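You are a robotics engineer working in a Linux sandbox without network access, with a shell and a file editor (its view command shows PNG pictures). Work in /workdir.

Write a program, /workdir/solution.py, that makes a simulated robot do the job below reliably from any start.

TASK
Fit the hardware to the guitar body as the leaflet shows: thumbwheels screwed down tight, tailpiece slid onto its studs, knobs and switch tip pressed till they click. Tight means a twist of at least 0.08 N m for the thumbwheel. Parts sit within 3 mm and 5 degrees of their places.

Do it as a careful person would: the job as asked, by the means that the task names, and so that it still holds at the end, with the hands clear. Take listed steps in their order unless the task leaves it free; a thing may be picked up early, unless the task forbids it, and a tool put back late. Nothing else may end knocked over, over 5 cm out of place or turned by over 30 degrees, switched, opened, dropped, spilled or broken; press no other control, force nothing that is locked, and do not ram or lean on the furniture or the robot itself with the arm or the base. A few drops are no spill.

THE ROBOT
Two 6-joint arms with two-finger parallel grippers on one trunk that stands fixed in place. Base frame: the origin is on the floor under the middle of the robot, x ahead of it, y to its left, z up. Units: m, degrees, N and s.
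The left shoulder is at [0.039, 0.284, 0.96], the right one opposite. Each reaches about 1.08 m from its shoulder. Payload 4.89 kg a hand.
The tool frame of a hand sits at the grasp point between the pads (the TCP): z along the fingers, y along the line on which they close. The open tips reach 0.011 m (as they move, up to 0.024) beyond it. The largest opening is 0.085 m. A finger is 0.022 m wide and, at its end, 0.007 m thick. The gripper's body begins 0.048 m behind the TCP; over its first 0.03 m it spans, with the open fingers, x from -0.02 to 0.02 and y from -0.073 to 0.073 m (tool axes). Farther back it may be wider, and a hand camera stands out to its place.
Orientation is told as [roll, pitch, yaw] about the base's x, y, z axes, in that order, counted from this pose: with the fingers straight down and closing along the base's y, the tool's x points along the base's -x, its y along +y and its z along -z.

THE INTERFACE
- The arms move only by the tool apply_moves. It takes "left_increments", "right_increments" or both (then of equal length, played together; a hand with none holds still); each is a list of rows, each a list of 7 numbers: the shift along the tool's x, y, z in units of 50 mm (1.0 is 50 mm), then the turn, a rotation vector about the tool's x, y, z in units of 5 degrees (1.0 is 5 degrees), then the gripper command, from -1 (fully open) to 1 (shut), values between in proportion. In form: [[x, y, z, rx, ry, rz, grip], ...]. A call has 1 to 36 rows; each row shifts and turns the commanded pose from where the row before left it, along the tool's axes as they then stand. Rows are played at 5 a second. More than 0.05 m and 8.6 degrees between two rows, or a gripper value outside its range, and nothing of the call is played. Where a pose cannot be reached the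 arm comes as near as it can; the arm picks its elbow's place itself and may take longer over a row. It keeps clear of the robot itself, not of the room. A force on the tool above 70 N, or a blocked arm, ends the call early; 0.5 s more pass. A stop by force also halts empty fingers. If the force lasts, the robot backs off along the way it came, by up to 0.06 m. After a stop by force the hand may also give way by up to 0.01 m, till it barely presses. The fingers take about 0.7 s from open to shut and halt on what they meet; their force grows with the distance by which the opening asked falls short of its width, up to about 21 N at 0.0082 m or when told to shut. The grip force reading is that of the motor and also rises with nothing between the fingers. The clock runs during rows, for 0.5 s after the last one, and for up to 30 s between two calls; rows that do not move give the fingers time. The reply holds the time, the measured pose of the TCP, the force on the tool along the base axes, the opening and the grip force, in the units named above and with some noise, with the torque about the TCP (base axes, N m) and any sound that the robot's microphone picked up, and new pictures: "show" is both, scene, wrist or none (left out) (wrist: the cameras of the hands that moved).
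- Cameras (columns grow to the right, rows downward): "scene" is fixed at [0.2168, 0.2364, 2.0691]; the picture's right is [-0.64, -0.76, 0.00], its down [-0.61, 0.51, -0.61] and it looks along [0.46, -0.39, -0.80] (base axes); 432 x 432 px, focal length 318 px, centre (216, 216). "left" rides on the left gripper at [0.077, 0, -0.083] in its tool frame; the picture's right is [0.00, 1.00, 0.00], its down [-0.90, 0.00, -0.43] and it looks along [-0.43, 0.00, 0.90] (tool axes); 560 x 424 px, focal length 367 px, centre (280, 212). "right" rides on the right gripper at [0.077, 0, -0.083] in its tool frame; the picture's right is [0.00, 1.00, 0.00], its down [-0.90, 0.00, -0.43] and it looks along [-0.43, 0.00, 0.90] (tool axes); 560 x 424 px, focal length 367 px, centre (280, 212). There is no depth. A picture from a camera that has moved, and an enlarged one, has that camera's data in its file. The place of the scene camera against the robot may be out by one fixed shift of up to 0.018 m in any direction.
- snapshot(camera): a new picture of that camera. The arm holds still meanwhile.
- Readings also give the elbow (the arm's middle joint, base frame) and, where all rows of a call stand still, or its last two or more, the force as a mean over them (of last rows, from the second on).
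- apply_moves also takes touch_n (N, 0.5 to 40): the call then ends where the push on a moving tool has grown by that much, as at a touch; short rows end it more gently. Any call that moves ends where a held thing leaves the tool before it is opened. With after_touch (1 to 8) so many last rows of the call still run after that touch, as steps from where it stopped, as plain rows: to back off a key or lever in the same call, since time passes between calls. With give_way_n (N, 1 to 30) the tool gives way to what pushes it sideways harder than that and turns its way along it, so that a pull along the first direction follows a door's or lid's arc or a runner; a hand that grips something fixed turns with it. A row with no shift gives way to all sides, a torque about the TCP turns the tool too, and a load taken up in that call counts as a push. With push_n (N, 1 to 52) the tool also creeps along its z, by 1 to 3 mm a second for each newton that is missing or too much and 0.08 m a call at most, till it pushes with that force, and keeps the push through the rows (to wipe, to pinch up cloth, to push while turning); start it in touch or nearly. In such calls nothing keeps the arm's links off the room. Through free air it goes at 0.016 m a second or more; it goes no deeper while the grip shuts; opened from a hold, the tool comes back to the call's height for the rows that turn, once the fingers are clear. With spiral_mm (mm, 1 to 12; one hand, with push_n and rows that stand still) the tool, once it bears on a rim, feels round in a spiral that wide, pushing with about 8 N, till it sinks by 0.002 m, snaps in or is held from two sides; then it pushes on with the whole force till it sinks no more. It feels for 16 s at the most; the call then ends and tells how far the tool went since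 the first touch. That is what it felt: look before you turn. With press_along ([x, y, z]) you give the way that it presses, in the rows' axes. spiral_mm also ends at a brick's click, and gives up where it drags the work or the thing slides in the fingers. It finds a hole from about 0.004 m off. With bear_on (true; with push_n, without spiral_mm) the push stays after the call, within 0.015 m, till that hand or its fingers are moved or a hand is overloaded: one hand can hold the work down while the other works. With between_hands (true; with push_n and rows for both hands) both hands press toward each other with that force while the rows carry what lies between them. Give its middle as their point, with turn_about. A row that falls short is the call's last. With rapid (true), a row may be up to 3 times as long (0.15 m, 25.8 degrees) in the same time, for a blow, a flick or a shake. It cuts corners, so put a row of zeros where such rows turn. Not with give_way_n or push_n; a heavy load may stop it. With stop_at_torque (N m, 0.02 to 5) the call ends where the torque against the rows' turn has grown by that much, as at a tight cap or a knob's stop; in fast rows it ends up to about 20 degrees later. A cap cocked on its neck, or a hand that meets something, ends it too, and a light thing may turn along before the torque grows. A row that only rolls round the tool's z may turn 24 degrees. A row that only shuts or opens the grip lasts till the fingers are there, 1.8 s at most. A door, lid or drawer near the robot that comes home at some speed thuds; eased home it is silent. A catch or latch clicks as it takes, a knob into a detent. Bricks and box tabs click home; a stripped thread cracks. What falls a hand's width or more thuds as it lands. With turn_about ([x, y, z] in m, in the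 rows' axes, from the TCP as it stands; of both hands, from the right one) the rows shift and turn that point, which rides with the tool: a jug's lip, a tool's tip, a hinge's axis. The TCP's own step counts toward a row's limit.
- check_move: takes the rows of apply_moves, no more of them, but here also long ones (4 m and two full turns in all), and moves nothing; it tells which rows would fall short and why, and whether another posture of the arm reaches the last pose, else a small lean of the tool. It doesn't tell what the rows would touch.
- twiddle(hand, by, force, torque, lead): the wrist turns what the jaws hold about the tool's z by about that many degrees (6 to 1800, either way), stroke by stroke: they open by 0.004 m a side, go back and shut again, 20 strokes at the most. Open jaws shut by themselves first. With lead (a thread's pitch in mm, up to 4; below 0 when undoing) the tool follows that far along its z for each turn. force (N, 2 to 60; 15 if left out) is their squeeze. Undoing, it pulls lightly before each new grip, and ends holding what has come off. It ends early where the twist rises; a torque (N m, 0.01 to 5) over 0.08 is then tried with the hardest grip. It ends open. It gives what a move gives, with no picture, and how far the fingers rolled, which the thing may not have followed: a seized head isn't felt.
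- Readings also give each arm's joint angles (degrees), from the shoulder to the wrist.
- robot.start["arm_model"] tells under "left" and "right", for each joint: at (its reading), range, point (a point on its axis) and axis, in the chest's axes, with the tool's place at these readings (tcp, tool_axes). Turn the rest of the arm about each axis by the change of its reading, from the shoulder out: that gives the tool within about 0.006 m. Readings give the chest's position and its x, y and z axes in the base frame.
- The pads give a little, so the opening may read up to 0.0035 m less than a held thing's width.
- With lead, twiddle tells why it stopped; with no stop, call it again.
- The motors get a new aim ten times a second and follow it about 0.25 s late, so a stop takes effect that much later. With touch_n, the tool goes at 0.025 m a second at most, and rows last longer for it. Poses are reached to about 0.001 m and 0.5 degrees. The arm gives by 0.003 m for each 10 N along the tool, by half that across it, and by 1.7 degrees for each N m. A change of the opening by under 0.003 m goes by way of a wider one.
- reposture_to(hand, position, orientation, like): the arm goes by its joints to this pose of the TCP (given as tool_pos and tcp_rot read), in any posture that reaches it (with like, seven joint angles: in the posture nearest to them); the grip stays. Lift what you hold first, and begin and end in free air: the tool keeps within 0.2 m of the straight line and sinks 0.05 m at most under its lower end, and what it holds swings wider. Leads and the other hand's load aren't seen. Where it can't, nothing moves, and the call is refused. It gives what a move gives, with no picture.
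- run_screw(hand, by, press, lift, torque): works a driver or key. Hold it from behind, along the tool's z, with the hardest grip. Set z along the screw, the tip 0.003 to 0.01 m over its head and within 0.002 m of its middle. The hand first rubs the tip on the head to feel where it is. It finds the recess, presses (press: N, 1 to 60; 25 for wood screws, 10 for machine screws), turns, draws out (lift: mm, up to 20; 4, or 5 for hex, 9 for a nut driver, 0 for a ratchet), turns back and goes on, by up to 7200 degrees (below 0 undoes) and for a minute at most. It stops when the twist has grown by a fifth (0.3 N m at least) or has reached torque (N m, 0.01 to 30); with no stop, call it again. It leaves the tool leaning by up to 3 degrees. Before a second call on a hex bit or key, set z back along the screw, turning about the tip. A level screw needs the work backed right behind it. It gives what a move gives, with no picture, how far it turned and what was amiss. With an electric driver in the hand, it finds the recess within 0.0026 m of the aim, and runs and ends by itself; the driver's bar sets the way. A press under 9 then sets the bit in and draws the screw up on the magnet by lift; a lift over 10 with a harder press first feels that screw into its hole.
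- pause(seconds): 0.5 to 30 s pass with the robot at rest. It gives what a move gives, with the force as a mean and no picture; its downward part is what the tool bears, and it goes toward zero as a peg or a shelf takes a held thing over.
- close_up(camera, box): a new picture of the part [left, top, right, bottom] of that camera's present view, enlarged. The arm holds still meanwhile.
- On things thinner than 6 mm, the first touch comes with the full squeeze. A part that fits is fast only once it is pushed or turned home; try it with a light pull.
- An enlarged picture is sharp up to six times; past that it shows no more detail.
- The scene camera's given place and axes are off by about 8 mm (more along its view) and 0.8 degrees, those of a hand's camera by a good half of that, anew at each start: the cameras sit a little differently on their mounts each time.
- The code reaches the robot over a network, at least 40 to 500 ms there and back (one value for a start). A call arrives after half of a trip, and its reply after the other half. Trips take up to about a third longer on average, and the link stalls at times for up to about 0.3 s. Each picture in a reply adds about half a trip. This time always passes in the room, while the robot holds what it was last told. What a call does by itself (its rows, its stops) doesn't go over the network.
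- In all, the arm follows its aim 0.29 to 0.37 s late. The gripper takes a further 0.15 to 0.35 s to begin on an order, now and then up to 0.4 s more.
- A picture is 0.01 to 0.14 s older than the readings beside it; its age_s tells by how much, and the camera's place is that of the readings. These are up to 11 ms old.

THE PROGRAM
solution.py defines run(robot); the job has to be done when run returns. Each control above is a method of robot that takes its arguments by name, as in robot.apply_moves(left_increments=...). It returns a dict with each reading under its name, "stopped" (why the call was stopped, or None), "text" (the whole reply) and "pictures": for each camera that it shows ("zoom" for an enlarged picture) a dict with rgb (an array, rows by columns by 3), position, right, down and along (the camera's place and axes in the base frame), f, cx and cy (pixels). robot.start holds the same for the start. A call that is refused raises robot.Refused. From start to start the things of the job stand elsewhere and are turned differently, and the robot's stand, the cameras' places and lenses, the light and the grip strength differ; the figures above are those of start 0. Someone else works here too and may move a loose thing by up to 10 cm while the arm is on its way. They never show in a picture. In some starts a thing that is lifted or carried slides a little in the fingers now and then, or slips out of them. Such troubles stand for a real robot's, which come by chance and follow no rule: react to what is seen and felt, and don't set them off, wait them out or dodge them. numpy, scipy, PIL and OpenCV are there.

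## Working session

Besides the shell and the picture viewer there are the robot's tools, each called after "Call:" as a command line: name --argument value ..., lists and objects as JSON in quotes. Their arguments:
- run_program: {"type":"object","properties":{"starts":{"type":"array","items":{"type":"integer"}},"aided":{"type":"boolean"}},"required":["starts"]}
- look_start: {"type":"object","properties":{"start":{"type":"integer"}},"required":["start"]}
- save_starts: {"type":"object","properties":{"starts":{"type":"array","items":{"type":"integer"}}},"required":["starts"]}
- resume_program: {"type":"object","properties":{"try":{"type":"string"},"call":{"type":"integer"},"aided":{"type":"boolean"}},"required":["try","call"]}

Start 0 reads:
clock: 0.0
left_tool_pos: [0.518, 0.2137, 1.0754]
left_tcp_rot: [0.0, 0.0, 0.0]
left_contact_force: [-0.4, 0.4, 0.2]
left_wrist_torque: [0.02, -0.03, 0.02]
left_width: 0.0853
left_gripper_force: 0.1
left_joint angles: [8.8, -0.2, 0.0, 100.1, 99.9, 90.0, 8.8]
left_elbow: [0.0569, 0.4147, 1.3827]
right_tool_pos: [0.5317, -0.1772, 1.063]
right_tcp_rot: [0.0, 0.0, 0.0]
right_contact_force: [-0.1, -0.3, 0.8]
right_wrist_torque: [0.0, 0.04, 0.01]
right_width: 0.0853
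right_gripper_force: 0.0
right_joint angles: [12.6, 3.9, 0.0, 97.7, 101.7, 90.0, 12.6]
right_elbow: [0.0882, -0.408, 1.3824]
chest position: [-0.0, 0.0, 0.96]
chest axes: [[1.0, 0.0, 0.0], [0.0, 1.0, 0.0], [0.0, 0.0, 1.0]]
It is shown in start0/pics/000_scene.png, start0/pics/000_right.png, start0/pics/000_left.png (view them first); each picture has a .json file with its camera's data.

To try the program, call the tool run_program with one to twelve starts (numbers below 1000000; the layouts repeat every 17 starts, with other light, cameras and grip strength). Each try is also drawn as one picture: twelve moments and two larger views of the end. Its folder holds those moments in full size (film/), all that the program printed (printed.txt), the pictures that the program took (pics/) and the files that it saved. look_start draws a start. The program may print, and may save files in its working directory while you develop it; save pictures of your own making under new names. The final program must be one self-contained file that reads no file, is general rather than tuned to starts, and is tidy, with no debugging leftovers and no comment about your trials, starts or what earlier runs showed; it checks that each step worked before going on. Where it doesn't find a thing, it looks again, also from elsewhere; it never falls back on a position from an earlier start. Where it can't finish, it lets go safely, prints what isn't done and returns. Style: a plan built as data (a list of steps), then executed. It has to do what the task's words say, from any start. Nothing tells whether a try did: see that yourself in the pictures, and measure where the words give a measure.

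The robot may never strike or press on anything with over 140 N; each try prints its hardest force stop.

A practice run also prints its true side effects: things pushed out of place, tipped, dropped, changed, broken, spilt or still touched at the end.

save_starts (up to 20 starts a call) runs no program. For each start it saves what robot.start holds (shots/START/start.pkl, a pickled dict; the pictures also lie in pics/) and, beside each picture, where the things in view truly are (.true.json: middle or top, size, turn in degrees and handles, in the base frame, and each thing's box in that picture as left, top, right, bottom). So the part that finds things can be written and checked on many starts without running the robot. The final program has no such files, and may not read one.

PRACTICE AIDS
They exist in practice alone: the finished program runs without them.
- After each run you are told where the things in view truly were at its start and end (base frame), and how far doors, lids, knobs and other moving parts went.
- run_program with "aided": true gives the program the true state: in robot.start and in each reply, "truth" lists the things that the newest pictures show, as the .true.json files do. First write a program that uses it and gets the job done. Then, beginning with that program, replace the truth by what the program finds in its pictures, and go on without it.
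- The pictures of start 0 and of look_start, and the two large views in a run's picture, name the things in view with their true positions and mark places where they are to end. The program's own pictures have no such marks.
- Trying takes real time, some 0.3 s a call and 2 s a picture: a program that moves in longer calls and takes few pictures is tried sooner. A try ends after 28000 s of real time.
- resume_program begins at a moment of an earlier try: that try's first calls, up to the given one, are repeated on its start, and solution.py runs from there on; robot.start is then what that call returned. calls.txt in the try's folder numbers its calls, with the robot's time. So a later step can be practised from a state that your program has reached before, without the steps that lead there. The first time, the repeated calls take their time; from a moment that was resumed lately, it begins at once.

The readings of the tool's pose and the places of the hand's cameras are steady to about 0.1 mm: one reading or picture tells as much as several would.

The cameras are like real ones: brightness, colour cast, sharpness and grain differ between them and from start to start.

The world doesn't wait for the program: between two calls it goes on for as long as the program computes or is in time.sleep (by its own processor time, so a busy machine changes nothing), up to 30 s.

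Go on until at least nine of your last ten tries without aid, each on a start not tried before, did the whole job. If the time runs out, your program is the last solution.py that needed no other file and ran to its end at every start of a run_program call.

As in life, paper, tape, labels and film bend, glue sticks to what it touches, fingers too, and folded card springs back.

```bash
cd /workdir; ls -laR . | head -50; cat start0/pics/*.json; nproc; free -g; python3 -c "import numpy, scipy, cv2, PIL; print(numpy.__version__, scipy.__version__, cv2.__version__, PIL.__version__)"
```

```text
.:
total 16
drwxr-xr-x  4 agent agent 4096 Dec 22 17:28 .
drwxr-xr-x 22 root  root  4096 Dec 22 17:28 ..
drwxr-xr-x  2 agent agent 4096 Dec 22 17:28 pics
drwxr-xr-x  3 agent agent 4096 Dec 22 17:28 start0

./pics:
total 8
drwxr-xr-x 2 agent agent 4096 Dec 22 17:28 .
drwxr-xr-x 4 agent agent 4096 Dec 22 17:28 ..

./start0:
total 12
drwxr-xr-x 3 agent agent 4096 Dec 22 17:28 .
drwxr-xr-x 4 agent agent 4096 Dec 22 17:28 ..
drwxr-xr-x 2 agent agent 4096 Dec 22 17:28 pics

./start0/pics:
total 848
drwxr-xr-x 2 agent agent   4096 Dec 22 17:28 .
drwxr-xr-x 3 agent agent   4096 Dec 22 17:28 ..
-rw-r--r-- 1 agent agent    196 Jan  1  1970 000_left.json
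-rw-r--r-- 1 agent agent 257942 Jan  1  1970 000_left.png
-rw-r--r-- 1 agent agent    196 Jan  1  1970 000_right.json
-rw-r--r-- 1 agent agent 277421 Jan  1  1970 000_right.png
-rw-r--r-- 1 agent agent    197 Jan  1  1970 000_scene.json
-rw-r--r-- 1 agent agent 310302 Jan  1  1970 000_scene.png
{"position": [0.4423, 0.2142, 1.1588], "right": [-0.0002, 1.0, 0.0008], "down": [0.9029, -0.0002, 0.4298], "along": [0.4298, 0.0008, -0.9029], "f": 366.8, "cx": 280.0, "cy": 212.0, "age_s": 0.095}{"position": [0.4553, -0.1778, 1.1449], "right": [-0.0001, 1.0, 0.0019], "down": [0.9028, -0.0006, 0.4301], "along": [0.4301, 0.0017, -0.9028], "f": 366.8, "cx": 280.0, "cy": 212.0, "age_s": 0.09}{"position": [0.2168, 0.2364, 2.0691], "right": [-0.6446, -0.7646, 0.0], "down": [-0.6087, 0.5131, -0.6051], "along": [0.4627, -0.39, -0.7961], "f": 318.2, "cx": 216.0, "cy": 216.0, "age_s": 0.119}2
               total        used        free      shared  buff/cache   available
Mem:               3           0           3           0           0           3
Swap:              0           0           0
2.3.5 1.16.1 4.12.0 12.3.0
```

View /workdir/start0/pics/000_scene.png

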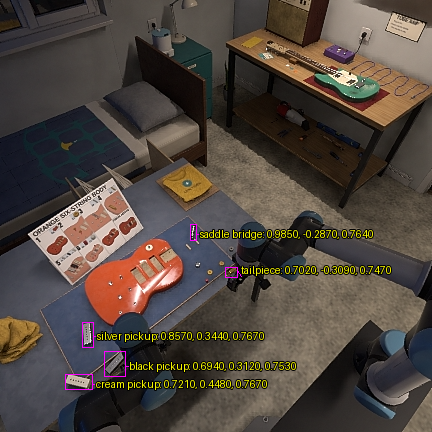

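View /workdir/start0/pics/000_right.png

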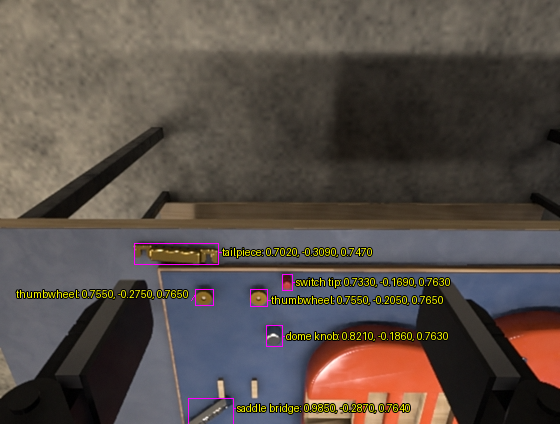

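View /workdir/start0/pics/000_left.png

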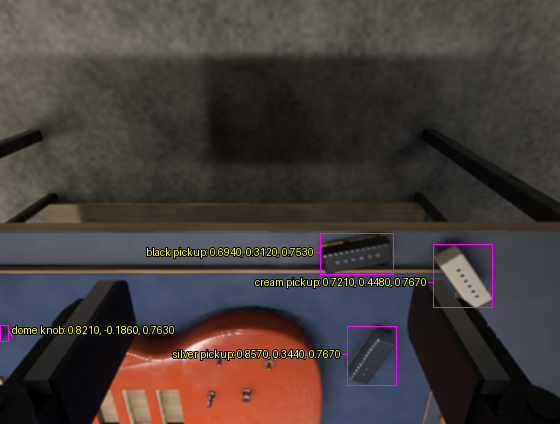

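Call:
save_starts --starts '[0,1,2,3,4,5,6,7,8,9,10,11,12,13,14,15,16]'

```text
shots/0: start.pkl, pics/000_scene.true.json, pics/000_right.true.json, pics/000_left.true.json
shots/1: start.pkl, pics/000_scene.true.json, pics/000_right.true.json, pics/000_left.true.json
shots/2: start.pkl, pics/000_scene.true.json, pics/000_right.true.json, pics/000_left.true.json
shots/3: start.pkl, pics/000_scene.true.json, pics/000_right.true.json, pics/000_left.true.json
shots/4: start.pkl, pics/000_scene.true.json, pics/000_right.true.json, pics/000_left.true.json
shots/5: start.pkl, pics/000_scene.true.json, pics/000_right.true.json, pics/000_left.true.json
shots/6: start.pkl, pics/000_scene.true.json, pics/000_right.true.json, pics/000_left.true.json
shots/7: start.pkl, pics/000_scene.true.json, pics/000_right.true.json, pics/000_left.true.json
shots/8: start.pkl, pics/000_scene.true.json, pics/000_right.true.json, pics/000_left.true.json
shots/9: start.pkl, pics/000_scene.true.json, pics/000_right.true.json, pics/000_left.true.json
shots/10: start.pkl, pics/000_scene.true.json, pics/000_right.true.json, pics/000_left.true.json
shots/11: start.pkl, pics/000_scene.true.json, pics/000_right.true.json, pics/000_left.true.json
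shots/12: start.pkl, pics/000_scene.true.json, pics/000_right.true.json, pics/000_left.true.json
shots/13: start.pkl, pics/000_scene.true.json, pics/000_right.true.json, pics/000_left.true.json
shots/14: start.pkl, pics/000_scene.true.json, pics/000_right.true.json, pics/000_left.true.json
shots/15: start.pkl, pics/000_scene.true.json, pics/000_right.true.json, pics/000_left.true.json
shots/16: start.pkl, pics/000_scene.true.json, pics/000_right.true.json, pics/000_left.true.json
```

Call:
look_start --start 1

```text
clock: 0.0
left_tool_pos: [0.5242, 0.1987, 1.1003]
left_tcp_rot: [0.0, 0.0, 0.0]
left_contact_force: [0.1, -0.4, -0.6]
left_wrist_torque: [0.01, 0.01, 0.0]
left_width: 0.0852
left_gripper_force: 0.0
left_joint angles: [10.4, 0.9, 0.0, 95.3, 96.2, 90.0, 10.4]
left_elbow: [0.0621, 0.4144, 1.3843]
right_tool_pos: [0.6024, -0.384, 1.0264]
right_tcp_rot: [-0.1, 0.0, 0.0]
right_contact_force: [0.4, 0.7, -0.5]
right_wrist_torque: [0.01, 0.0, 0.03]
right_width: 0.0854
right_gripper_force: 0.1
right_joint angles: [-10.4, 7.0, 0.0, 99.9, 106.9, 90.1, -10.5]
right_elbow: [0.1112, -0.4242, 1.3818]
chest position: [-0.0, 0.0001, 0.96]
chest axes: [[1.0, 0.0, 0.0], [0.0, 1.0, 0.0], [0.0, 0.0, 1.0]]
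pictures: runs/002_start1/pics/000_scene.png, runs/002_start1/pics/000_right.png, runs/002_start1/pics/000_left.png
```

```bash
cd /workdir; ls -R shots/0 runs; for f in shots/0/pics/*.true.json; do echo $f; cat $f; echo; done; python3 -c "
import pickle
d=pickle.load(open('shots/0/start.pkl','rb'))
for k,v in d.items():
    if k=='pictures':
        for c,p in v.items(): print(c,{a:(b.shape if hasattr(b,'shape') and b.ndim>1 else b) for a,b in p.items()})
    else: print(k,':',v)
"
```

```text
runs:
002_start1

runs/002_start1:
pics

runs/002_start1/pics:
000_left.json
000_left.png
000_right.json
000_right.png
000_scene.json
000_scene.png

shots/0:
pics
start.pkl

shots/0/pics:
000_left.json
000_left.png
000_left.true.json
000_right.json
000_right.png
000_right.true.json
000_scene.json
000_scene.png
000_scene.true.json
shots/0/pics/000_left.true.json
{"time_s": 0.0, "things": [{"name": "cream pickup", "centre": [0.721, 0.448, 0.767], "size": [0.03, 0.086, 0.026], "yaw": 128.0, "tilt": 0, "foot_top_z": [0.754, 0.78], "box": [433, 244, 492, 307]}, {"name": "black pickup", "centre": [0.694, 0.312, 0.753], "size": [0.03, 0.086, 0.026], "yaw": -168.0, "tilt": 0, "foot_top_z": [0.74, 0.766], "box": [320, 233, 393, 274]}, {"name": "silver pickup", "centre": [0.857, 0.344, 0.767], "size": [0.03, 0.086, 0.026], "yaw": -112.0, "tilt": 0, "foot_top_z": [0.754, 0.78], "box": [347, 326, 396, 385]}, {"name": "saddle bridge", "centre": [0.985, -0.287, 0.764], "size": [0.015, 0.092, 0.014], "yaw": -136.0, "tilt": 31, "foot_top_z": [0.754, 0.774]}, {"name": "tailpiece", "centre": [0.702, -0.309, 0.747], "size": [0.018, 0.104, 0.015], "yaw": -4.0, "tilt": 0, "foot_top_z": [0.74, 0.755]}, {"name": "thumbwheel", "centre": [0.755, -0.205, 0.765], "size": [0.021, 0.021, 0.007], "yaw": -90.0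, "tilt": 0, "foot_top_z": [0.762, 0.769]}, {"name": "thumbwheel", "centre": [0.755, -0.275, 0.765], "size": [0.021, 0.021, 0.007], "yaw": -90.0, "tilt": 0, "foot_top_z": [0.762, 0.769]}, {"name": "dome knob", "centre": [0.821, -0.186, 0.763], "size": [0.021, 0.021, 0.019], "yaw": 157.0, "tilt": 0, "foot_top_z": [0.754, 0.773], "box": [0, 325, 8, 341]}, {"name": "switch tip", "centre": [0.733, -0.169, 0.763], "size": [0.012, 0.012, 0.018], "yaw": -152.0, "tilt": 0, "foot_top_z": [0.754, 0.772]}]}
shots/0/pics/000_right.true.json
{"time_s": 0.0, "things": [{"name": "cream pickup", "centre": [0.721, 0.448, 0.767], "size": [0.03, 0.086, 0.026], "yaw": 128.0, "tilt": 0, "foot_top_z": [0.754, 0.78]}, {"name": "black pickup", "centre": [0.694, 0.312, 0.753], "size": [0.03, 0.086, 0.026], "yaw": -168.0, "tilt": 0, "foot_top_z": [0.74, 0.766]}, {"name": "silver pickup", "centre": [0.857, 0.344, 0.767], "size": [0.03, 0.086, 0.026], "yaw": -112.0, "tilt": 0, "foot_top_z": [0.754, 0.78]}, {"name": "saddle bridge", "centre": [0.985, -0.287, 0.764], "size": [0.015, 0.092, 0.014], "yaw": -136.0, "tilt": 31, "foot_top_z": [0.754, 0.774], "box": [188, 398, 233, 424]}, {"name": "tailpiece", "centre": [0.702, -0.309, 0.747], "size": [0.018, 0.104, 0.015], "yaw": -4.0, "tilt": 0, "foot_top_z": [0.74, 0.755], "box": [134, 243, 218, 264]}, {"name": "thumbwheel", "centre": [0.755, -0.205, 0.765], "size": [0.021, 0.021, 0.007], "yaw": -90.0, "tilt": 0, "foot_top_z": [0.762, 0.769], "box": [250, 289, 267, 306]}, {"name": "thumbwheel", "centre": [0.755, -0.275, 0.765], "size": [0.021, 0.021, 0.007], "yaw": -90.0, "tilt": 0, "foot_top_z": [0.762, 0.769], "box": [195, 289, 213, 305]}, {"name": "dome knob", "centre": [0.821, -0.186, 0.763], "size": [0.021, 0.021, 0.019], "yaw": 157.0, "tilt": 0, "foot_top_z":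 [0.754, 0.773], "box": [266, 325, 282, 346]}, {"name": "switch tip", "centre": [0.733, -0.169, 0.763], "size": [0.012, 0.012, 0.018], "yaw": -152.0, "tilt": 0, "foot_top_z": [0.754, 0.772], "box": [282, 274, 292, 290]}]}
shots/0/pics/000_scene.true.json
{"time_s": 0.0, "things": [{"name": "cream pickup", "centre": [0.721, 0.448, 0.767], "size": [0.03, 0.086, 0.026], "yaw": 128.0, "tilt": 0, "foot_top_z": [0.754, 0.78], "box": [65, 374, 92, 389]}, {"name": "black pickup", "centre": [0.694, 0.312, 0.753], "size": [0.03, 0.086, 0.026], "yaw": -168.0, "tilt": 0, "foot_top_z": [0.74, 0.766], "box": [104, 351, 125, 376]}, {"name": "silver pickup", "centre": [0.857, 0.344, 0.767], "size": [0.03, 0.086, 0.026], "yaw": -112.0, "tilt": 0, "foot_top_z": [0.754, 0.78], "box": [82, 322, 93, 347]}, {"name": "saddle bridge", "centre": [0.985, -0.287, 0.764], "size": [0.015, 0.092, 0.014], "yaw": -136.0, "tilt": 31, "foot_top_z": [0.754, 0.774], "box": [190, 224, 196, 240]}, {"name": "tailpiece", "centre": [0.702, -0.309, 0.747], "size": [0.018, 0.104, 0.015], "yaw": -4.0, "tilt": 0, "foot_top_z": [0.74, 0.755], "box": [225, 267, 237, 277]}, {"name": "thumbwheel", "centre": [0.755, -0.205, 0.765], "size": [0.021, 0.021, 0.007], "yaw": -90.0, "tilt": 0, "foot_top_z": [0.762, 0.769]}, {"name": "thumbwheel", "centre": [0.755, -0.275, 0.765], "size": [0.021, 0.021, 0.007], "yaw": -90.0, "tilt": 0, "foot_top_z": [0.762, 0.769]}, {"name": "dome knob", "centre": [0.821, -0.186, 0.763], "size": [0.021, 0.021, 0.019], "yaw": 157.0, "tilt": 0, "foot_top_z": [0.754, 0.773]}, {"name": "switch tip", "centre": [0.733, -0.169, 0.763], "size": [0.012, 0.012, 0.018], "yaw": -152.0, "tilt": 0, "foot_top_z": [0.754, 0.772]}]}
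stopped : None
text : clock: 0.0
left_tool_pos: [0.518, 0.2137, 1.0754]
left_tcp_rot: [0.0, 0.0, 0.0]
left_contact_force: [-0.4, 0.4, 0.2]
left_wrist_torque: [0.02, -0.03, 0.02]
left_width: 0.0853
left_gripper_force: 0.1
left_joint angles: [8.8, -0.2, 0.0, 100.1, 99.9, 90.0, 8.8]
left_elbow: [0.0569, 0.4147, 1.3827]
right_tool_pos: [0.5317, -0.1772, 1.063]
right_tcp_rot: [0.0, 0.0, 0.0]
right_contact_force: [-0.1, -0.3, 0.8]
right_wrist_torque: [0.0, 0.04, 0.01]
right_width: 0.0853
right_gripper_force: 0.0
right_joint angles: [12.6, 3.9, 0.0, 97.7, 101.7, 90.0, 12.6]
right_elbow: [0.0882, -0.408, 1.3824]
chest position: [-0.0, 0.0, 0.96]
chest axes: [[1.0, 0.0, 0.0], [0.0, 1.0, 0.0], [0.0, 0.0, 1.0]]
clock : 0.0
left_tool_pos : [0.518, 0.2137, 1.0754]
left_tcp_rot : [0.0, 0.0, 0.0]
left_contact_force : [-0.4, 0.4, 0.2]
left_wrist_torque : [0.02, -0.03, 0.02]
left_width : 0.0853
left_gripper_force : 0.1
left_joint angles : [8.8, -0.2, 0.0, 100.1, 99.9, 90.0, 8.8]
left_elbow : [0.0569, 0.4147, 1.3827]
right_tool_pos : [0.5317, -0.1772, 1.063]
right_tcp_rot : [0.0, 0.0, 0.0]
right_contact_force : [-0.1, -0.3, 0.8]
right_wrist_torque : [0.0, 0.04, 0.01]
right_width : 0.0853
right_gripper_force : 0.0
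right_joint angles : [12.6, 3.9, 0.0, 97.7, 101.7, 90.0, 12.6]
right_elbow : [0.0882, -0.408, 1.3824]
chest position : [-0.0, 0.0, 0.96]
chest axes : [[1.0, 0.0, 0.0], [0.0, 1.0, 0.0], [0.0, 0.0, 1.0]]
scene {'position': array([0.2168, 0.2364, 2.0691]), 'right': array([-0.6446, -0.7646,  0.    ]), 'down': array([-0.6087,  0.5131, -0.6051]), 'along': array([ 0.4627, -0.39  , -0.7961]), 'f': 318.2, 'cx': 216.0, 'cy': 216.0, 'age_s': 0.119, 'rgb': (432, 432, 3)}
right {'position': array([ 0.4553, -0.1778,  1.1449]), 'right': array([-1.0e-04,  1.0e+00,  1.9e-03]), 'down': array([ 9.028e-01, -6.000e-04,  4.301e-01]), 'along': array([ 0.4301,  0.0017, -0.9028]), 'f': 366.8, 'cx': 280.0, 'cy': 212.0, 'age_s': 0.09, 'rgb': (424, 560, 3)}
left {'position': array([0.4423, 0.2142, 1.1588]), 'right': array([-2.e-04,  1.e+00,  8.e-04]), 'down': array([ 9.029e-01, -2.000e-04,  4.298e-01]), 'along': array([ 4.298e-01,  8.000e-04, -9.029e-01]), 'f': 366.8, 'cx': 280.0, 'cy': 212.0, 'age_s': 0.095, 'rgb': (424, 560, 3)}
arm_model : {'left': {'at': [8.77, -0.25, 0.0, 100.15, 99.9, 90.0, 8.77], 'range': [[-170.0, 170.0], [-95.0, 112.0], [0.0, 0.0], [2.0, 164.0], [-66.0, 273.0], [-170.0, 170.0], [-175.0, 175.0]], 'point': [[0.06, 0.42, 0.0], [0.039, 0.2836, 0.0], [0.039, 0.2836, 0.0], [0.0571, 0.4134, 0.425], [0.4388, 0.3545, 0.3576], [0.4194, 0.229, 0.3576], [0.5182, 0.2137, 0.2576]], 'axis': [[0.0, 0.0, -1.0], [0.1525, 0.9883, 0.0], [0.0, 0.0, 0.0], [0.1525, 0.9883, 0.0], [-0.1525, -0.9883, 0.0], [0.9883, -0.1525, 0.0], [0.0, 0.0, 1.0]], 'slides': [False, False, False, False, False, False, False], 'tcp': [0.5182, 0.2137, 0.1155], 'tool_axes': [[-1.0, 0.0, 0.0], [0.0, 1.0, 0.0], [0.0, 0.0, -1.0]]}, 'right': {'at': [12.59, 3.94, 0.0, 97.68, 101.66, 89.97, 12.6], 'range': [[-170.0, 170.0], [-95.0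, 112.0], [0.0, 0.0], [2.0, 164.0], [-66.0, 273.0], [-170.0, 170.0], [-175.0, 175.0]], 'point': [[0.06, -0.42, 0.0], [0.0299, -0.2853, 0.0], [0.0299, -0.2853, 0.0], [0.087, -0.4068, 0.424], [0.4617, -0.3231, 0.345], [0.4341, -0.1992, 0.345], [0.5317, -0.1773, 0.2451]], 'axis': [[0.0, 0.0, 1.0], [-0.2179, 0.976, 0.0], [0.0, 0.0, 0.0], [-0.2179, 0.976, 0.0], [0.2179, -0.976, 0.0], [-0.976, -0.2179, -0.0006], [0.0004, 0.0006, -1.0]], 'slides': [False, False, False, False, False, False, False], 'tcp': [0.5318, -0.1772, 0.103], 'tool_axes': [[-1.0, 0.0002, -0.0004], [0.0002, 1.0, 0.0006], [0.0004, 0.0006, -1.0]]}}
```

View /workdir/runs/002_start1/pics/000_scene.png

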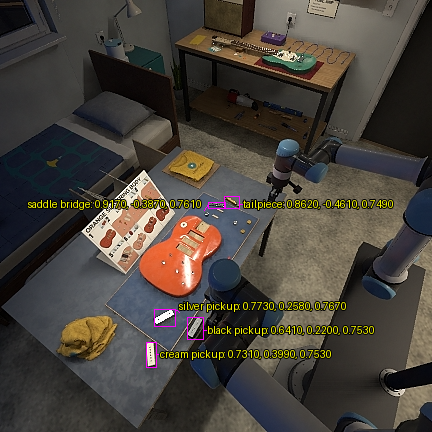

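```bash
cd /workdir; mkdir -p w; python3 -c "
import pickle, json, numpy as np, cv2
ims=[]
for s in range(17):
    d=pickle.load(open(f'shots/{s}/start.pkl','rb'))
    im=d['pictures']['scene']['rgb'][:,:,::-1].copy()
    cv2.putText(im,str(s),(5,25),0,0.9,(0,255,255),2)
    ims.append(im)
    t=json.load(open(f'shots/{s}/pics/000_scene.true.json'))
    print(s, d['left_tool_pos'], d['right_tool_pos'], d['pictures']['scene']['position'], d['pictures']['scene']['f'], d['pictures']['left']['f'],d['pictures']['right']['f'])
    for x in t['things']: print('   ',x['name'],x['centre'],x['size'],x['yaw'],x['tilt'],x['foot_top_z'])
ims.append(np.zeros_like(ims[0]))
for k in range(2):
    g=np.vstack([np.hstack(ims[9*k+3*r:9*k+3*r+3]) for r in range(3)])
    cv2.imwrite(f'w/scenes{k}.png',g)
"
```

```text
0 [0.518, 0.2137, 1.0754] [0.5317, -0.1772, 1.063] [0.2168 0.2364 2.0691] 318.2 366.8 366.8
    cream pickup [0.721, 0.448, 0.767] [0.03, 0.086, 0.026] 128.0 0 [0.754, 0.78]
    black pickup [0.694, 0.312, 0.753] [0.03, 0.086, 0.026] -168.0 0 [0.74, 0.766]
    silver pickup [0.857, 0.344, 0.767] [0.03, 0.086, 0.026] -112.0 0 [0.754, 0.78]
    saddle bridge [0.985, -0.287, 0.764] [0.015, 0.092, 0.014] -136.0 31 [0.754, 0.774]
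    tailpiece [0.702, -0.309, 0.747] [0.018, 0.104, 0.015] -4.0 0 [0.74, 0.755]
    thumbwheel [0.755, -0.205, 0.765] [0.021, 0.021, 0.007] -90.0 0 [0.762, 0.769]
    thumbwheel [0.755, -0.275, 0.765] [0.021, 0.021, 0.007] -90.0 0 [0.762, 0.769]
    dome knob [0.821, -0.186, 0.763] [0.021, 0.021, 0.019] 157.0 0 [0.754, 0.773]
    switch tip [0.733, -0.169, 0.763] [0.012, 0.012, 0.018] -152.0 0 [0.754, 0.772]
1 [0.5242, 0.1987, 1.1003] [0.6024, -0.384, 1.0264] [0.3916 0.4479 1.9812] 278.8 366.8 366.8
    cream pickup [0.731, 0.399, 0.753] [0.03, 0.086, 0.026] -135.0 0 [0.74, 0.766]
    black pickup [0.641, 0.22, 0.753] [0.03, 0.086, 0.026] -177.0 0 [0.74, 0.766]
    silver pickup [0.773, 0.258, 0.767] [0.03, 0.086, 0.026] -28.0 0 [0.754, 0.78]
    saddle bridge [0.917, -0.387, 0.761] [0.015, 0.092, 0.014] 112.0 0 [0.754, 0.768]
    tailpiece [0.862, -0.461, 0.749] [0.018, 0.104, 0.015] -80.0 90 [0.74, 0.758]
    thumbwheel [0.705, -0.305, 0.765] [0.021, 0.021, 0.007] -90.0 0 [0.762, 0.769]
    thumbwheel [0.705, -0.375, 0.765] [0.021, 0.021, 0.007] -90.0 0 [0.762, 0.769]
    dome knob [0.926, -0.299, 0.763] [0.021, 0.021, 0.019] 20.0 0 [0.754, 0.773]
    dome knob [0.765, -0.331, 0.763] [0.021, 0.021, 0.019] 18.0 0 [0.754, 0.773]
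    switch tip [0.685, -0.133, 0.763] [0.012, 0.012, 0.018] -76.0 0 [0.754, 0.772]
2 [0.5726, 0.2217, 1.0752] [0.5805, -0.1653, 1.1064] [0.4809 0.5321 1.9304] 283.0 366.8 366.8
    cream pickup [0.802, 0.366, 0.767] [0.03, 0.086, 0.026] -78.0 0 [0.754, 0.78]
    black pickup [0.69, 0.452, 0.767] [0.03, 0.086, 0.026] -4.0 0 [0.754, 0.78]
    silver pickup [0.653, 0.284, 0.762] [0.03, 0.086, 0.026] 161.0 30 [0.739, 0.784]
    saddle bridge [0.786, -0.27, 0.761] [0.015, 0.092, 0.014] 180.0 0 [0.754, 0.768]
    tailpiece [0.98, -0.25, 0.761] [0.018, 0.104, 0.015] 7.0 0 [0.754, 0.769]
    thumbwheel [0.705, -0.205, 0.765] [0.021, 0.021, 0.007] -90.0 0 [0.762, 0.769]
    thumbwheel [0.705, -0.275, 0.765] [0.021, 0.021, 0.007] -90.0 0 [0.762, 0.769]
    dome knob [0.653, -0.344, 0.749] [0.021, 0.021, 0.019] -93.0 0 [0.74, 0.759]
    dome knob [0.676, -0.08, 0.763] [0.021, 0.021, 0.019] -148.0 0 [0.754, 0.773]
    switch tip [0.687, 0.093, 0.763] [0.012, 0.012, 0.018] -120.0 0 [0.754, 0.772]
3 [0.518, 0.2139, 1.107] [0.5359, -0.1644, 1.1095] [0.4538 0.4401 2.114 ] 282.1 366.8 366.8
    cream pickup [0.621, 0.374, 0.767] [0.03, 0.086, 0.026] 55.0 0 [0.754, 0.78]
    black pickup [0.728, 0.476, 0.762] [0.03, 0.086, 0.026] -131.0 15 [0.739, 0.784]
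    silver pickup [0.785, 0.357, 0.767] [0.03, 0.086, 0.026] -112.0 0 [0.754, 0.78]
    saddle bridge [0.887, -0.234, 0.761] [0.015, 0.092, 0.014] 131.0 0 [0.754, 0.768]
    tailpiece [0.589, -0.04, 0.747] [0.018, 0.104, 0.015] 179.0 180 [0.74, 0.755]
    thumbwheel [0.655, -0.205, 0.765] [0.021, 0.021, 0.007] -90.0 0 [0.762, 0.769]
    thumbwheel [0.655, -0.275, 0.765] [0.021, 0.021, 0.007] -90.0 0 [0.762, 0.769]
    dome knob [0.593, -0.337, 0.749] [0.021, 0.021, 0.019] -44.0 0 [0.74, 0.759]
    dome knob [0.651, -0.359, 0.75] [0.021, 0.021, 0.019] -5.0 90 [0.736, 0.765]
    switch tip [0.582, -0.297, 0.749] [0.012, 0.012, 0.018] 135.0 0 [0.74, 0.758]
4 [0.5364, 0.1632, 1.0094] [0.5019, -0.25, 1.0703] [-0.3534  1.6235  1.6237] 593.5 366.8 366.8
    cream pickup [0.807, 0.26, 0.767] [0.03, 0.086, 0.026] 87.0 0 [0.754, 0.78]
    black pickup [0.782, 0.374, 0.753] [0.03, 0.086, 0.026] 92.0 0 [0.74, 0.766]
    silver pickup [0.685, 0.216, 0.767] [0.03, 0.086, 0.026] -153.0 0 [0.754, 0.78]
    saddle bridge [0.809, -0.323, 0.761] [0.015, 0.092, 0.014] 52.0 0 [0.754, 0.768]
    tailpiece [0.651, -0.31, 0.749] [0.018, 0.104, 0.015] -20.0 90 [0.74, 0.758]
    thumbwheel [0.705, -0.305, 0.765] [0.021, 0.021, 0.007] -90.0 0 [0.762, 0.769]
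    thumbwheel [0.705, -0.375, 0.765] [0.021, 0.021, 0.007] -90.0 0 [0.762, 0.769]
    dome knob [0.676, -0.21, 0.763] [0.021, 0.021, 0.019] 6.0 0 [0.754, 0.773]
    dome knob [0.959, -0.395, 0.763] [0.021, 0.021, 0.019] -105.0 0 [0.754, 0.773]
    switch tip [0.652, -0.404, 0.749] [0.012, 0.012, 0.018] 131.0 0 [0.74, 0.758]
5 [0.5889, 0.2454, 1.0605] [0.6357, -0.2315, 1.0655] [0.2974 0.4049 2.1397] 256.3 366.8 366.8
    cream pickup [0.654, 0.527, 0.762] [0.03, 0.086, 0.026] -36.0 13 [0.739, 0.785]
    black pickup [0.812, 0.382, 0.767] [0.03, 0.086, 0.026] -101.0 0 [0.754, 0.78]
    silver pickup [0.755, 0.495, 0.767] [0.03, 0.086, 0.026] 18.0 0 [0.754, 0.78]
    saddle bridge [0.85, -0.153, 0.761] [0.015, 0.092, 0.014] -92.0 0 [0.754, 0.768]
    tailpiece [0.597, -0.27, 0.749] [0.018, 0.104, 0.015] -173.0 90 [0.74, 0.758]
    thumbwheel [0.655, -0.155, 0.765] [0.021, 0.021, 0.007] -90.0 0 [0.762, 0.769]
    thumbwheel [0.655, -0.225, 0.765] [0.021, 0.021, 0.007] -90.0 0 [0.762, 0.769]
    dome knob [0.715, -0.298, 0.749] [0.021, 0.021, 0.019] 75.0 0 [0.74, 0.759]
    dome knob [0.677, -0.271, 0.763] [0.021, 0.021, 0.019] 100.0 0 [0.754, 0.773]
    switch tip [0.584, 0.025, 0.749] [0.012, 0.012, 0.018] -127.0 0 [0.74, 0.758]
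    guitar body [0.835, 0.115, 0.786] [0.418, 0.305, 0.064] -90.0 0 [0.754, 0.817]
    blue kit board [0.805, 0.11, 0.753] [0.79, 0.37, 0.027] -90.0 0 [0.74, 0.767]
6 [0.5725, 0.2118, 1.0246] [0.6781, -0.22, 1.0273] [3.0000e-04 5.0220e-01 2.2344e+00] 375.0 366.8 366.8
    cream pickup [0.633, 0.199, 0.767] [0.03, 0.086, 0.026] 28.0 0 [0.754, 0.78]
    black pickup [0.661, 0.495, 0.753] [0.03, 0.086, 0.026] -112.0 0 [0.74, 0.766]
    silver pickup [0.778, 0.422, 0.767] [0.03, 0.086, 0.026] -152.0 0 [0.754, 0.78]
    saddle bridge [0.84, -0.178, 0.761] [0.015, 0.092, 0.014] -89.0 0 [0.754, 0.768]
    tailpiece [0.759, -0.328, 0.761] [0.018, 0.104, 0.015] 178.0 0 [0.754, 0.769]
    thumbwheel [0.655, -0.205, 0.765] [0.021, 0.021, 0.007] -90.0 0 [0.762, 0.769]
    thumbwheel [0.655, -0.275, 0.765] [0.021, 0.021, 0.007] -90.0 0 [0.762, 0.769]
    dome knob [0.645, -0.161, 0.763] [0.021, 0.021, 0.019] 57.0 0 [0.754, 0.773]
    dome knob [0.655, -0.015, 0.763] [0.021, 0.021, 0.019] 88.0 0 [0.754, 0.773]
    switch tip [0.819, -0.323, 0.763] [0.012, 0.012, 0.018] -70.0 0 [0.754, 0.772]
    guitar body [0.835, 0.065, 0.786] [0.418, 0.305, 0.064] -90.0 0 [0.754, 0.817]
    blue kit board [0.805, 0.06, 0.753] [0.79, 0.37, 0.027] -90.0 0 [0.74, 0.767]
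7 [0.5284, 0.2986, 1.0614] [0.5796, -0.1818, 1.0856] [-0.2155 -2.2556  1.7594] 300.3 366.8 366.8
    cream pickup [0.598, 0.466, 0.753] [0.03, 0.086, 0.026] 167.0 0 [0.74, 0.766]
    black pickup [0.721, 0.391, 0.767] [0.03, 0.086, 0.026] -96.0 0 [0.754, 0.78]
    silver pickup [0.683, 0.523, 0.753] [0.03, 0.086, 0.026] -113.0 0 [0.74, 0.766]
    saddle bridge [0.898, -0.27, 0.761] [0.015, 0.092, 0.014] 122.0 0 [0.754, 0.768]
    tailpiece [0.787, -0.319, 0.761] [0.018, 0.104, 0.015] 10.0 0 [0.754, 0.769]
    thumbwheel [0.655, -0.205, 0.765] [0.021, 0.021, 0.007] -90.0 0 [0.762, 0.769]
    thumbwheel [0.655, -0.275, 0.765] [0.021, 0.021, 0.007] -90.0 0 [0.762, 0.769]
    dome knob [0.639, 0.096, 0.763] [0.021, 0.021, 0.019] -162.0 0 [0.754, 0.773]
    dome knob [0.641, -0.359, 0.749] [0.021, 0.021, 0.019] 18.0 0 [0.74, 0.759]
    switch tip [0.609, -0.273, 0.746] [0.012, 0.012, 0.018] -88.0 90 [0.739, 0.753]
8 [0.5294, 0.1842, 1.0878] [0.5862, -0.3679, 1.0216] [0.372  0.3729 2.1564] 255.4 366.8 366.8
    cream pickup [0.795, 0.264, 0.767] [0.03, 0.086, 0.026] 80.0 0 [0.754, 0.78]
    black pickup [0.621, 0.19, 0.767] [0.03, 0.086, 0.026] 159.0 0 [0.754, 0.78]
    silver pickup [0.695, 0.458, 0.753] [0.03, 0.086, 0.026] -1.0 0 [0.74, 0.766]
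    saddle bridge [0.905, -0.331, 0.761] [0.015, 0.092, 0.014] 29.0 0 [0.754, 0.768]
    tailpiece [0.765, -0.408, 0.757] [0.018, 0.104, 0.015] 177.0 12 [0.738, 0.775]
    thumbwheel [0.655, -0.255, 0.765] [0.021, 0.021, 0.007] -90.0 0 [0.762, 0.769]
    thumbwheel [0.655, -0.325, 0.765] [0.021, 0.021, 0.007] -90.0 0 [0.762, 0.769]
    dome knob [0.599, -0.031, 0.749] [0.021, 0.021, 0.019] 66.0 0 [0.74, 0.759]
    dome knob [0.689, -0.367, 0.763] [0.021, 0.021, 0.019] -70.0 0 [0.754, 0.773]
    switch tip [0.647, -0.401, 0.749] [0.012, 0.012, 0.018] -99.0 0 [0.74, 0.758]
9 [0.5384, 0.1558, 1.0374] [0.5445, -0.2746, 1.0844] [0.3364 1.121  1.2638] 590.2 366.8 366.8
    cream pickup [0.775, 0.286, 0.767] [0.03, 0.086, 0.026] -176.0 0 [0.754, 0.78]
    black pickup [0.699, 0.41, 0.753] [0.03, 0.086, 0.026] 3.0 0 [0.74, 0.766]
    silver pickup [0.624, 0.106, 0.767] [0.03, 0.086, 0.026] 19.0 0 [0.754, 0.78]
    saddle bridge [0.894, -0.394, 0.761] [0.015, 0.092, 0.014] -9.0 0 [0.754, 0.768]
    tailpiece [0.617, -0.135, 0.761] [0.018, 0.104, 0.015] 59.0 19 [0.738, 0.784]
    thumbwheel [0.655, -0.305, 0.765] [0.021, 0.021, 0.007] -90.0 0 [0.762, 0.769]
    thumbwheel [0.655, -0.375, 0.765] [0.021, 0.021, 0.007] -90.0 0 [0.762, 0.769]
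    dome knob [0.674, -0.456, 0.75] [0.021, 0.021, 0.019] -176.0 90 [0.738, 0.763]
    dome knob [0.874, -0.315, 0.763] [0.021, 0.021, 0.019] 67.0 0 [0.754, 0.773]
    switch tip [0.592, -0.295, 0.749] [0.012, 0.012, 0.018] -50.0 0 [0.74, 0.758]
    guitar body [0.835, -0.035, 0.786] [0.418, 0.305, 0.064] -90.0 0 [0.754, 0.817]
    blue kit board [0.805, -0.04, 0.753] [0.79, 0.37, 0.027] -90.0 0 [0.74, 0.767]
10 [0.5757, 0.2055, 1.0593] [0.5245, -0.3424, 1.1153] [-0.5211 -2.2861  2.2425] 400.3 366.8 366.8
    cream pickup [0.755, 0.254, 0.767] [0.03, 0.086, 0.026] -84.0 0 [0.754, 0.78]
    black pickup [0.649, 0.116, 0.753] [0.03, 0.086, 0.026] -174.0 0 [0.74, 0.766]
    silver pickup [0.781, 0.327, 0.767] [0.03, 0.086, 0.026] -54.0 0 [0.754, 0.78]
    saddle bridge [0.916, -0.383, 0.766] [0.015, 0.092, 0.014] -124.0 6 [0.754, 0.777]
    tailpiece [0.648, -0.341, 0.747] [0.018, 0.104, 0.015] -8.0 0 [0.74, 0.755]
    thumbwheel [0.705, -0.305, 0.765] [0.021, 0.021, 0.007] -90.0 0 [0.762, 0.769]
    thumbwheel [0.705, -0.375, 0.765] [0.021, 0.021, 0.007] -90.0 0 [0.762, 0.769]
    dome knob [0.97, -0.292, 0.763] [0.021, 0.021, 0.019] -91.0 0 [0.754, 0.773]
    dome knob [0.919, -0.286, 0.763] [0.021, 0.021, 0.019] -85.0 0 [0.754, 0.773]
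    switch tip [0.629, -0.219, 0.749] [0.012, 0.012, 0.018] 143.0 0 [0.74, 0.758]
11 [0.6323, 0.1452, 1.055] [0.576, -0.3192, 1.0338] [0.5286 0.8004 1.2829] 419.0 366.8 366.8
    cream pickup [0.644, 0.197, 0.753] [0.03, 0.086, 0.026] -7.0 0 [0.74, 0.766]
    black pickup [0.711, 0.404, 0.753] [0.03, 0.086, 0.026] -7.0 0 [0.74, 0.766]
    silver pickup [0.754, 0.244, 0.767] [0.03, 0.086, 0.026] 51.0 0 [0.754, 0.78]
    saddle bridge [0.908, -0.312, 0.764] [0.015, 0.092, 0.014] 179.0 29 [0.754, 0.774]
    tailpiece [0.847, -0.44, 0.76] [0.018, 0.104, 0.015] -151.0 18 [0.738, 0.783]
    thumbwheel [0.705, -0.305, 0.765] [0.021, 0.021, 0.007] -90.0 0 [0.762, 0.769]
    thumbwheel [0.705, -0.375, 0.765] [0.021, 0.021, 0.007] -90.0 0 [0.762, 0.769]
    dome knob [0.651, -0.01, 0.749] [0.021, 0.021, 0.019] 64.0 0 [0.74, 0.759]
    dome knob [0.678, -0.198, 0.763] [0.021, 0.021, 0.019] -54.0 0 [0.754, 0.773]
    switch tip [0.648, -0.398, 0.749] [0.012, 0.012, 0.018] 83.0 0 [0.74, 0.758]
    guitar body [0.885, -0.035, 0.786] [0.418, 0.305, 0.064] -90.0 0 [0.754, 0.817]
    blue kit board [0.855, -0.04, 0.753] [0.79, 0.37, 0.027] -90.0 0 [0.74, 0.767]
12 [0.6533, 0.3255, 1.0986] [0.6329, -0.289, 1.0326] [0.052  0.5921 1.2846] 384.1 366.8 366.8
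    cream pickup [0.769, 0.362, 0.767] [0.03, 0.086, 0.026] 75.0 0 [0.754, 0.78]
    black pickup [0.692, 0.46, 0.766] [0.03, 0.086, 0.026] 10.0 19 [0.739, 0.793]
    silver pickup [0.58, 0.356, 0.755] [0.03, 0.086, 0.026] -7.0 90 [0.74, 0.77]
    saddle bridge [0.792, -0.29, 0.761] [0.015, 0.092, 0.014] -95.0 0 [0.754, 0.768]
    tailpiece [0.708, -0.364, 0.747] [0.018, 0.104, 0.015] -108.0 0 [0.74, 0.755]
    thumbwheel [0.655, -0.205, 0.765] [0.021, 0.021, 0.007] -90.0 0 [0.762, 0.769]
    thumbwheel [0.655, -0.275, 0.765] [0.021, 0.021, 0.007] -90.0 0 [0.762, 0.769]
    dome knob [0.907, -0.192, 0.763] [0.021, 0.021, 0.019] 125.0 0 [0.754, 0.773]
    dome knob [0.598, -0.156, 0.749] [0.021, 0.021, 0.019] 143.0 0 [0.74, 0.759]
    switch tip [0.599, -0.076, 0.749] [0.012, 0.012, 0.018] -134.0 0 [0.74, 0.758]
    guitar body [0.835, 0.065, 0.786] [0.418, 0.305, 0.064] -90.0 0 [0.754, 0.817]
13 [0.5999, 0.1767, 1.0489] [0.563, -0.2591, 1.0706] [-0.5136  1.5657  1.9378] 593.5 366.8 366.8
    cream pickup [0.628, 0.375, 0.767] [0.03, 0.086, 0.026] -57.0 0 [0.754, 0.78]
    black pickup [0.781, 0.3, 0.767] [0.03, 0.086, 0.026] -141.0 0 [0.754, 0.78]
    silver pickup [0.642, 0.269, 0.767] [0.03, 0.086, 0.026] -74.0 0 [0.754, 0.78]
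    saddle bridge [0.809, -0.287, 0.767] [0.015, 0.092, 0.014] -166.0 23 [0.754, 0.781]
    tailpiece [0.766, -0.398, 0.757] [0.018, 0.104, 0.015] 66.0 38 [0.738, 0.775]
    thumbwheel [0.655, -0.255, 0.765] [0.021, 0.021, 0.007] -90.0 0 [0.762, 0.769]
    thumbwheel [0.655, -0.325, 0.765] [0.021, 0.021, 0.007] -90.0 0 [0.762, 0.769]
    dome knob [0.622, -0.412, 0.749] [0.021, 0.021, 0.019] -21.0 0 [0.74, 0.759]
    dome knob [0.876, -0.298, 0.763] [0.021, 0.021, 0.019] -153.0 0 [0.754, 0.773]
    switch tip [0.606, -0.331, 0.749] [0.012, 0.012, 0.018] 161.0 0 [0.74, 0.758]
    guitar body [0.835, 0.015, 0.786] [0.418, 0.305, 0.064] -90.0 0 [0.754, 0.817]
    blue kit board [0.805, 0.01, 0.753] [0.79, 0.37, 0.027] -90.0 0 [0.74, 0.767]
14 [0.5486, 0.1152, 1.0604] [0.5528, -0.3193, 1.0618] [ 0.0836 -2.0307  2.2062] 322.2 366.8 366.8
    cream pickup [0.779, 0.293, 0.767] [0.03, 0.086, 0.026] 69.0 0 [0.754, 0.78]
    black pickup [0.808, 0.402, 0.767] [0.03, 0.086, 0.026] -31.0 0 [0.754, 0.78]
    silver pickup [0.665, 0.226, 0.766] [0.03, 0.086, 0.026] -111.0 18 [0.739, 0.793]
    saddle bridge [0.892, -0.331, 0.765] [0.015, 0.092, 0.014] -108.0 13 [0.754, 0.777]
    tailpiece [0.733, -0.41, 0.749] [0.018, 0.104, 0.015] 105.0 90 [0.74, 0.758]
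    thumbwheel [0.705, -0.255, 0.765] [0.021, 0.021, 0.007] -90.0 0 [0.762, 0.769]
    thumbwheel [0.705, -0.325, 0.765] [0.021, 0.021, 0.007] -90.0 0 [0.762, 0.769]
    dome knob [0.691, 0.017, 0.763] [0.021, 0.021, 0.019] -99.0 0 [0.754, 0.773]
    dome knob [0.648, -0.286, 0.749] [0.021, 0.021, 0.019] -166.0 0 [0.74, 0.759]
    switch tip [0.873, -0.219, 0.763] [0.012, 0.012, 0.018] 120.0 0 [0.754, 0.772]
15 [0.5537, 0.0863, 1.09] [0.5511, -0.3879, 1.0166] [0.1687 0.9294 1.3537] 526.5 366.8 366.8
    cream pickup [0.832, 0.277, 0.767] [0.03, 0.086, 0.026] 58.0 0 [0.754, 0.78]
    black pickup [0.673, 0.315, 0.764] [0.03, 0.086, 0.026] -164.0 16 [0.739, 0.79]
    silver pickup [0.654, 0.088, 0.762] [0.03, 0.086, 0.026] 154.0 20 [0.739, 0.785]
    saddle bridge [0.939, -0.399, 0.764] [0.015, 0.092, 0.014] 93.0 28 [0.754, 0.773]
    tailpiece [0.803, -0.474, 0.761] [0.018, 0.104, 0.015] -76.0 0 [0.754, 0.769]
    thumbwheel [0.705, -0.355, 0.765] [0.021, 0.021, 0.007] -90.0 0 [0.762, 0.769]
    thumbwheel [0.705, -0.425, 0.765] [0.021, 0.021, 0.007] -90.0 0 [0.762, 0.769]
    dome knob [0.691, -0.122, 0.763] [0.021, 0.021, 0.019] -112.0 0 [0.754, 0.773]
    dome knob [0.819, -0.412, 0.763] [0.021, 0.021, 0.019] -74.0 0 [0.754, 0.773]
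    switch tip [0.656, -0.506, 0.749] [0.012, 0.012, 0.018] -19.0 0 [0.74, 0.758]
16 [0.5349, 0.1675, 1.0373] [0.5194, -0.2106, 1.0814] [0.0538 0.9857 1.3515] 501.4 366.8 366.8
    cream pickup [0.73, 0.363, 0.767] [0.03, 0.086, 0.026] -90.0 0 [0.754, 0.78]
    black pickup [0.8, 0.482, 0.753] [0.03, 0.086, 0.026] 80.0 0 [0.74, 0.766]
    silver pickup [0.637, 0.232, 0.755] [0.03, 0.086, 0.026] 5.0 90 [0.74, 0.77]
    saddle bridge [0.967, -0.274, 0.761] [0.015, 0.092, 0.014] 90.0 0 [0.754, 0.768]
    tailpiece [0.884, -0.344, 0.758] [0.018, 0.104, 0.015] -55.0 22 [0.738, 0.779]
    thumbwheel [0.705, -0.205, 0.765] [0.021, 0.021, 0.007] -90.0 0 [0.762, 0.769]
    thumbwheel [0.705, -0.275, 0.765] [0.021, 0.021, 0.007] -90.0 0 [0.762, 0.769]
    dome knob [0.706, 0.089, 0.763] [0.021, 0.021, 0.019] -106.0 0 [0.754, 0.773]
    dome knob [0.634, -0.073, 0.749] [0.021, 0.021, 0.019] -176.0 0 [0.74, 0.759]
    switch tip [0.92, -0.202, 0.763] [0.012, 0.012, 0.018] 140.0 0 [0.754, 0.772]
    blue kit board [0.855, 0.06, 0.753] [0.79, 0.37, 0.027] -90.0 0 [0.74, 0.767]
    guitar body [0.885, 0.065, 0.786] [0.418, 0.305, 0.064] -90.0 0 [0.754, 0.817]
```

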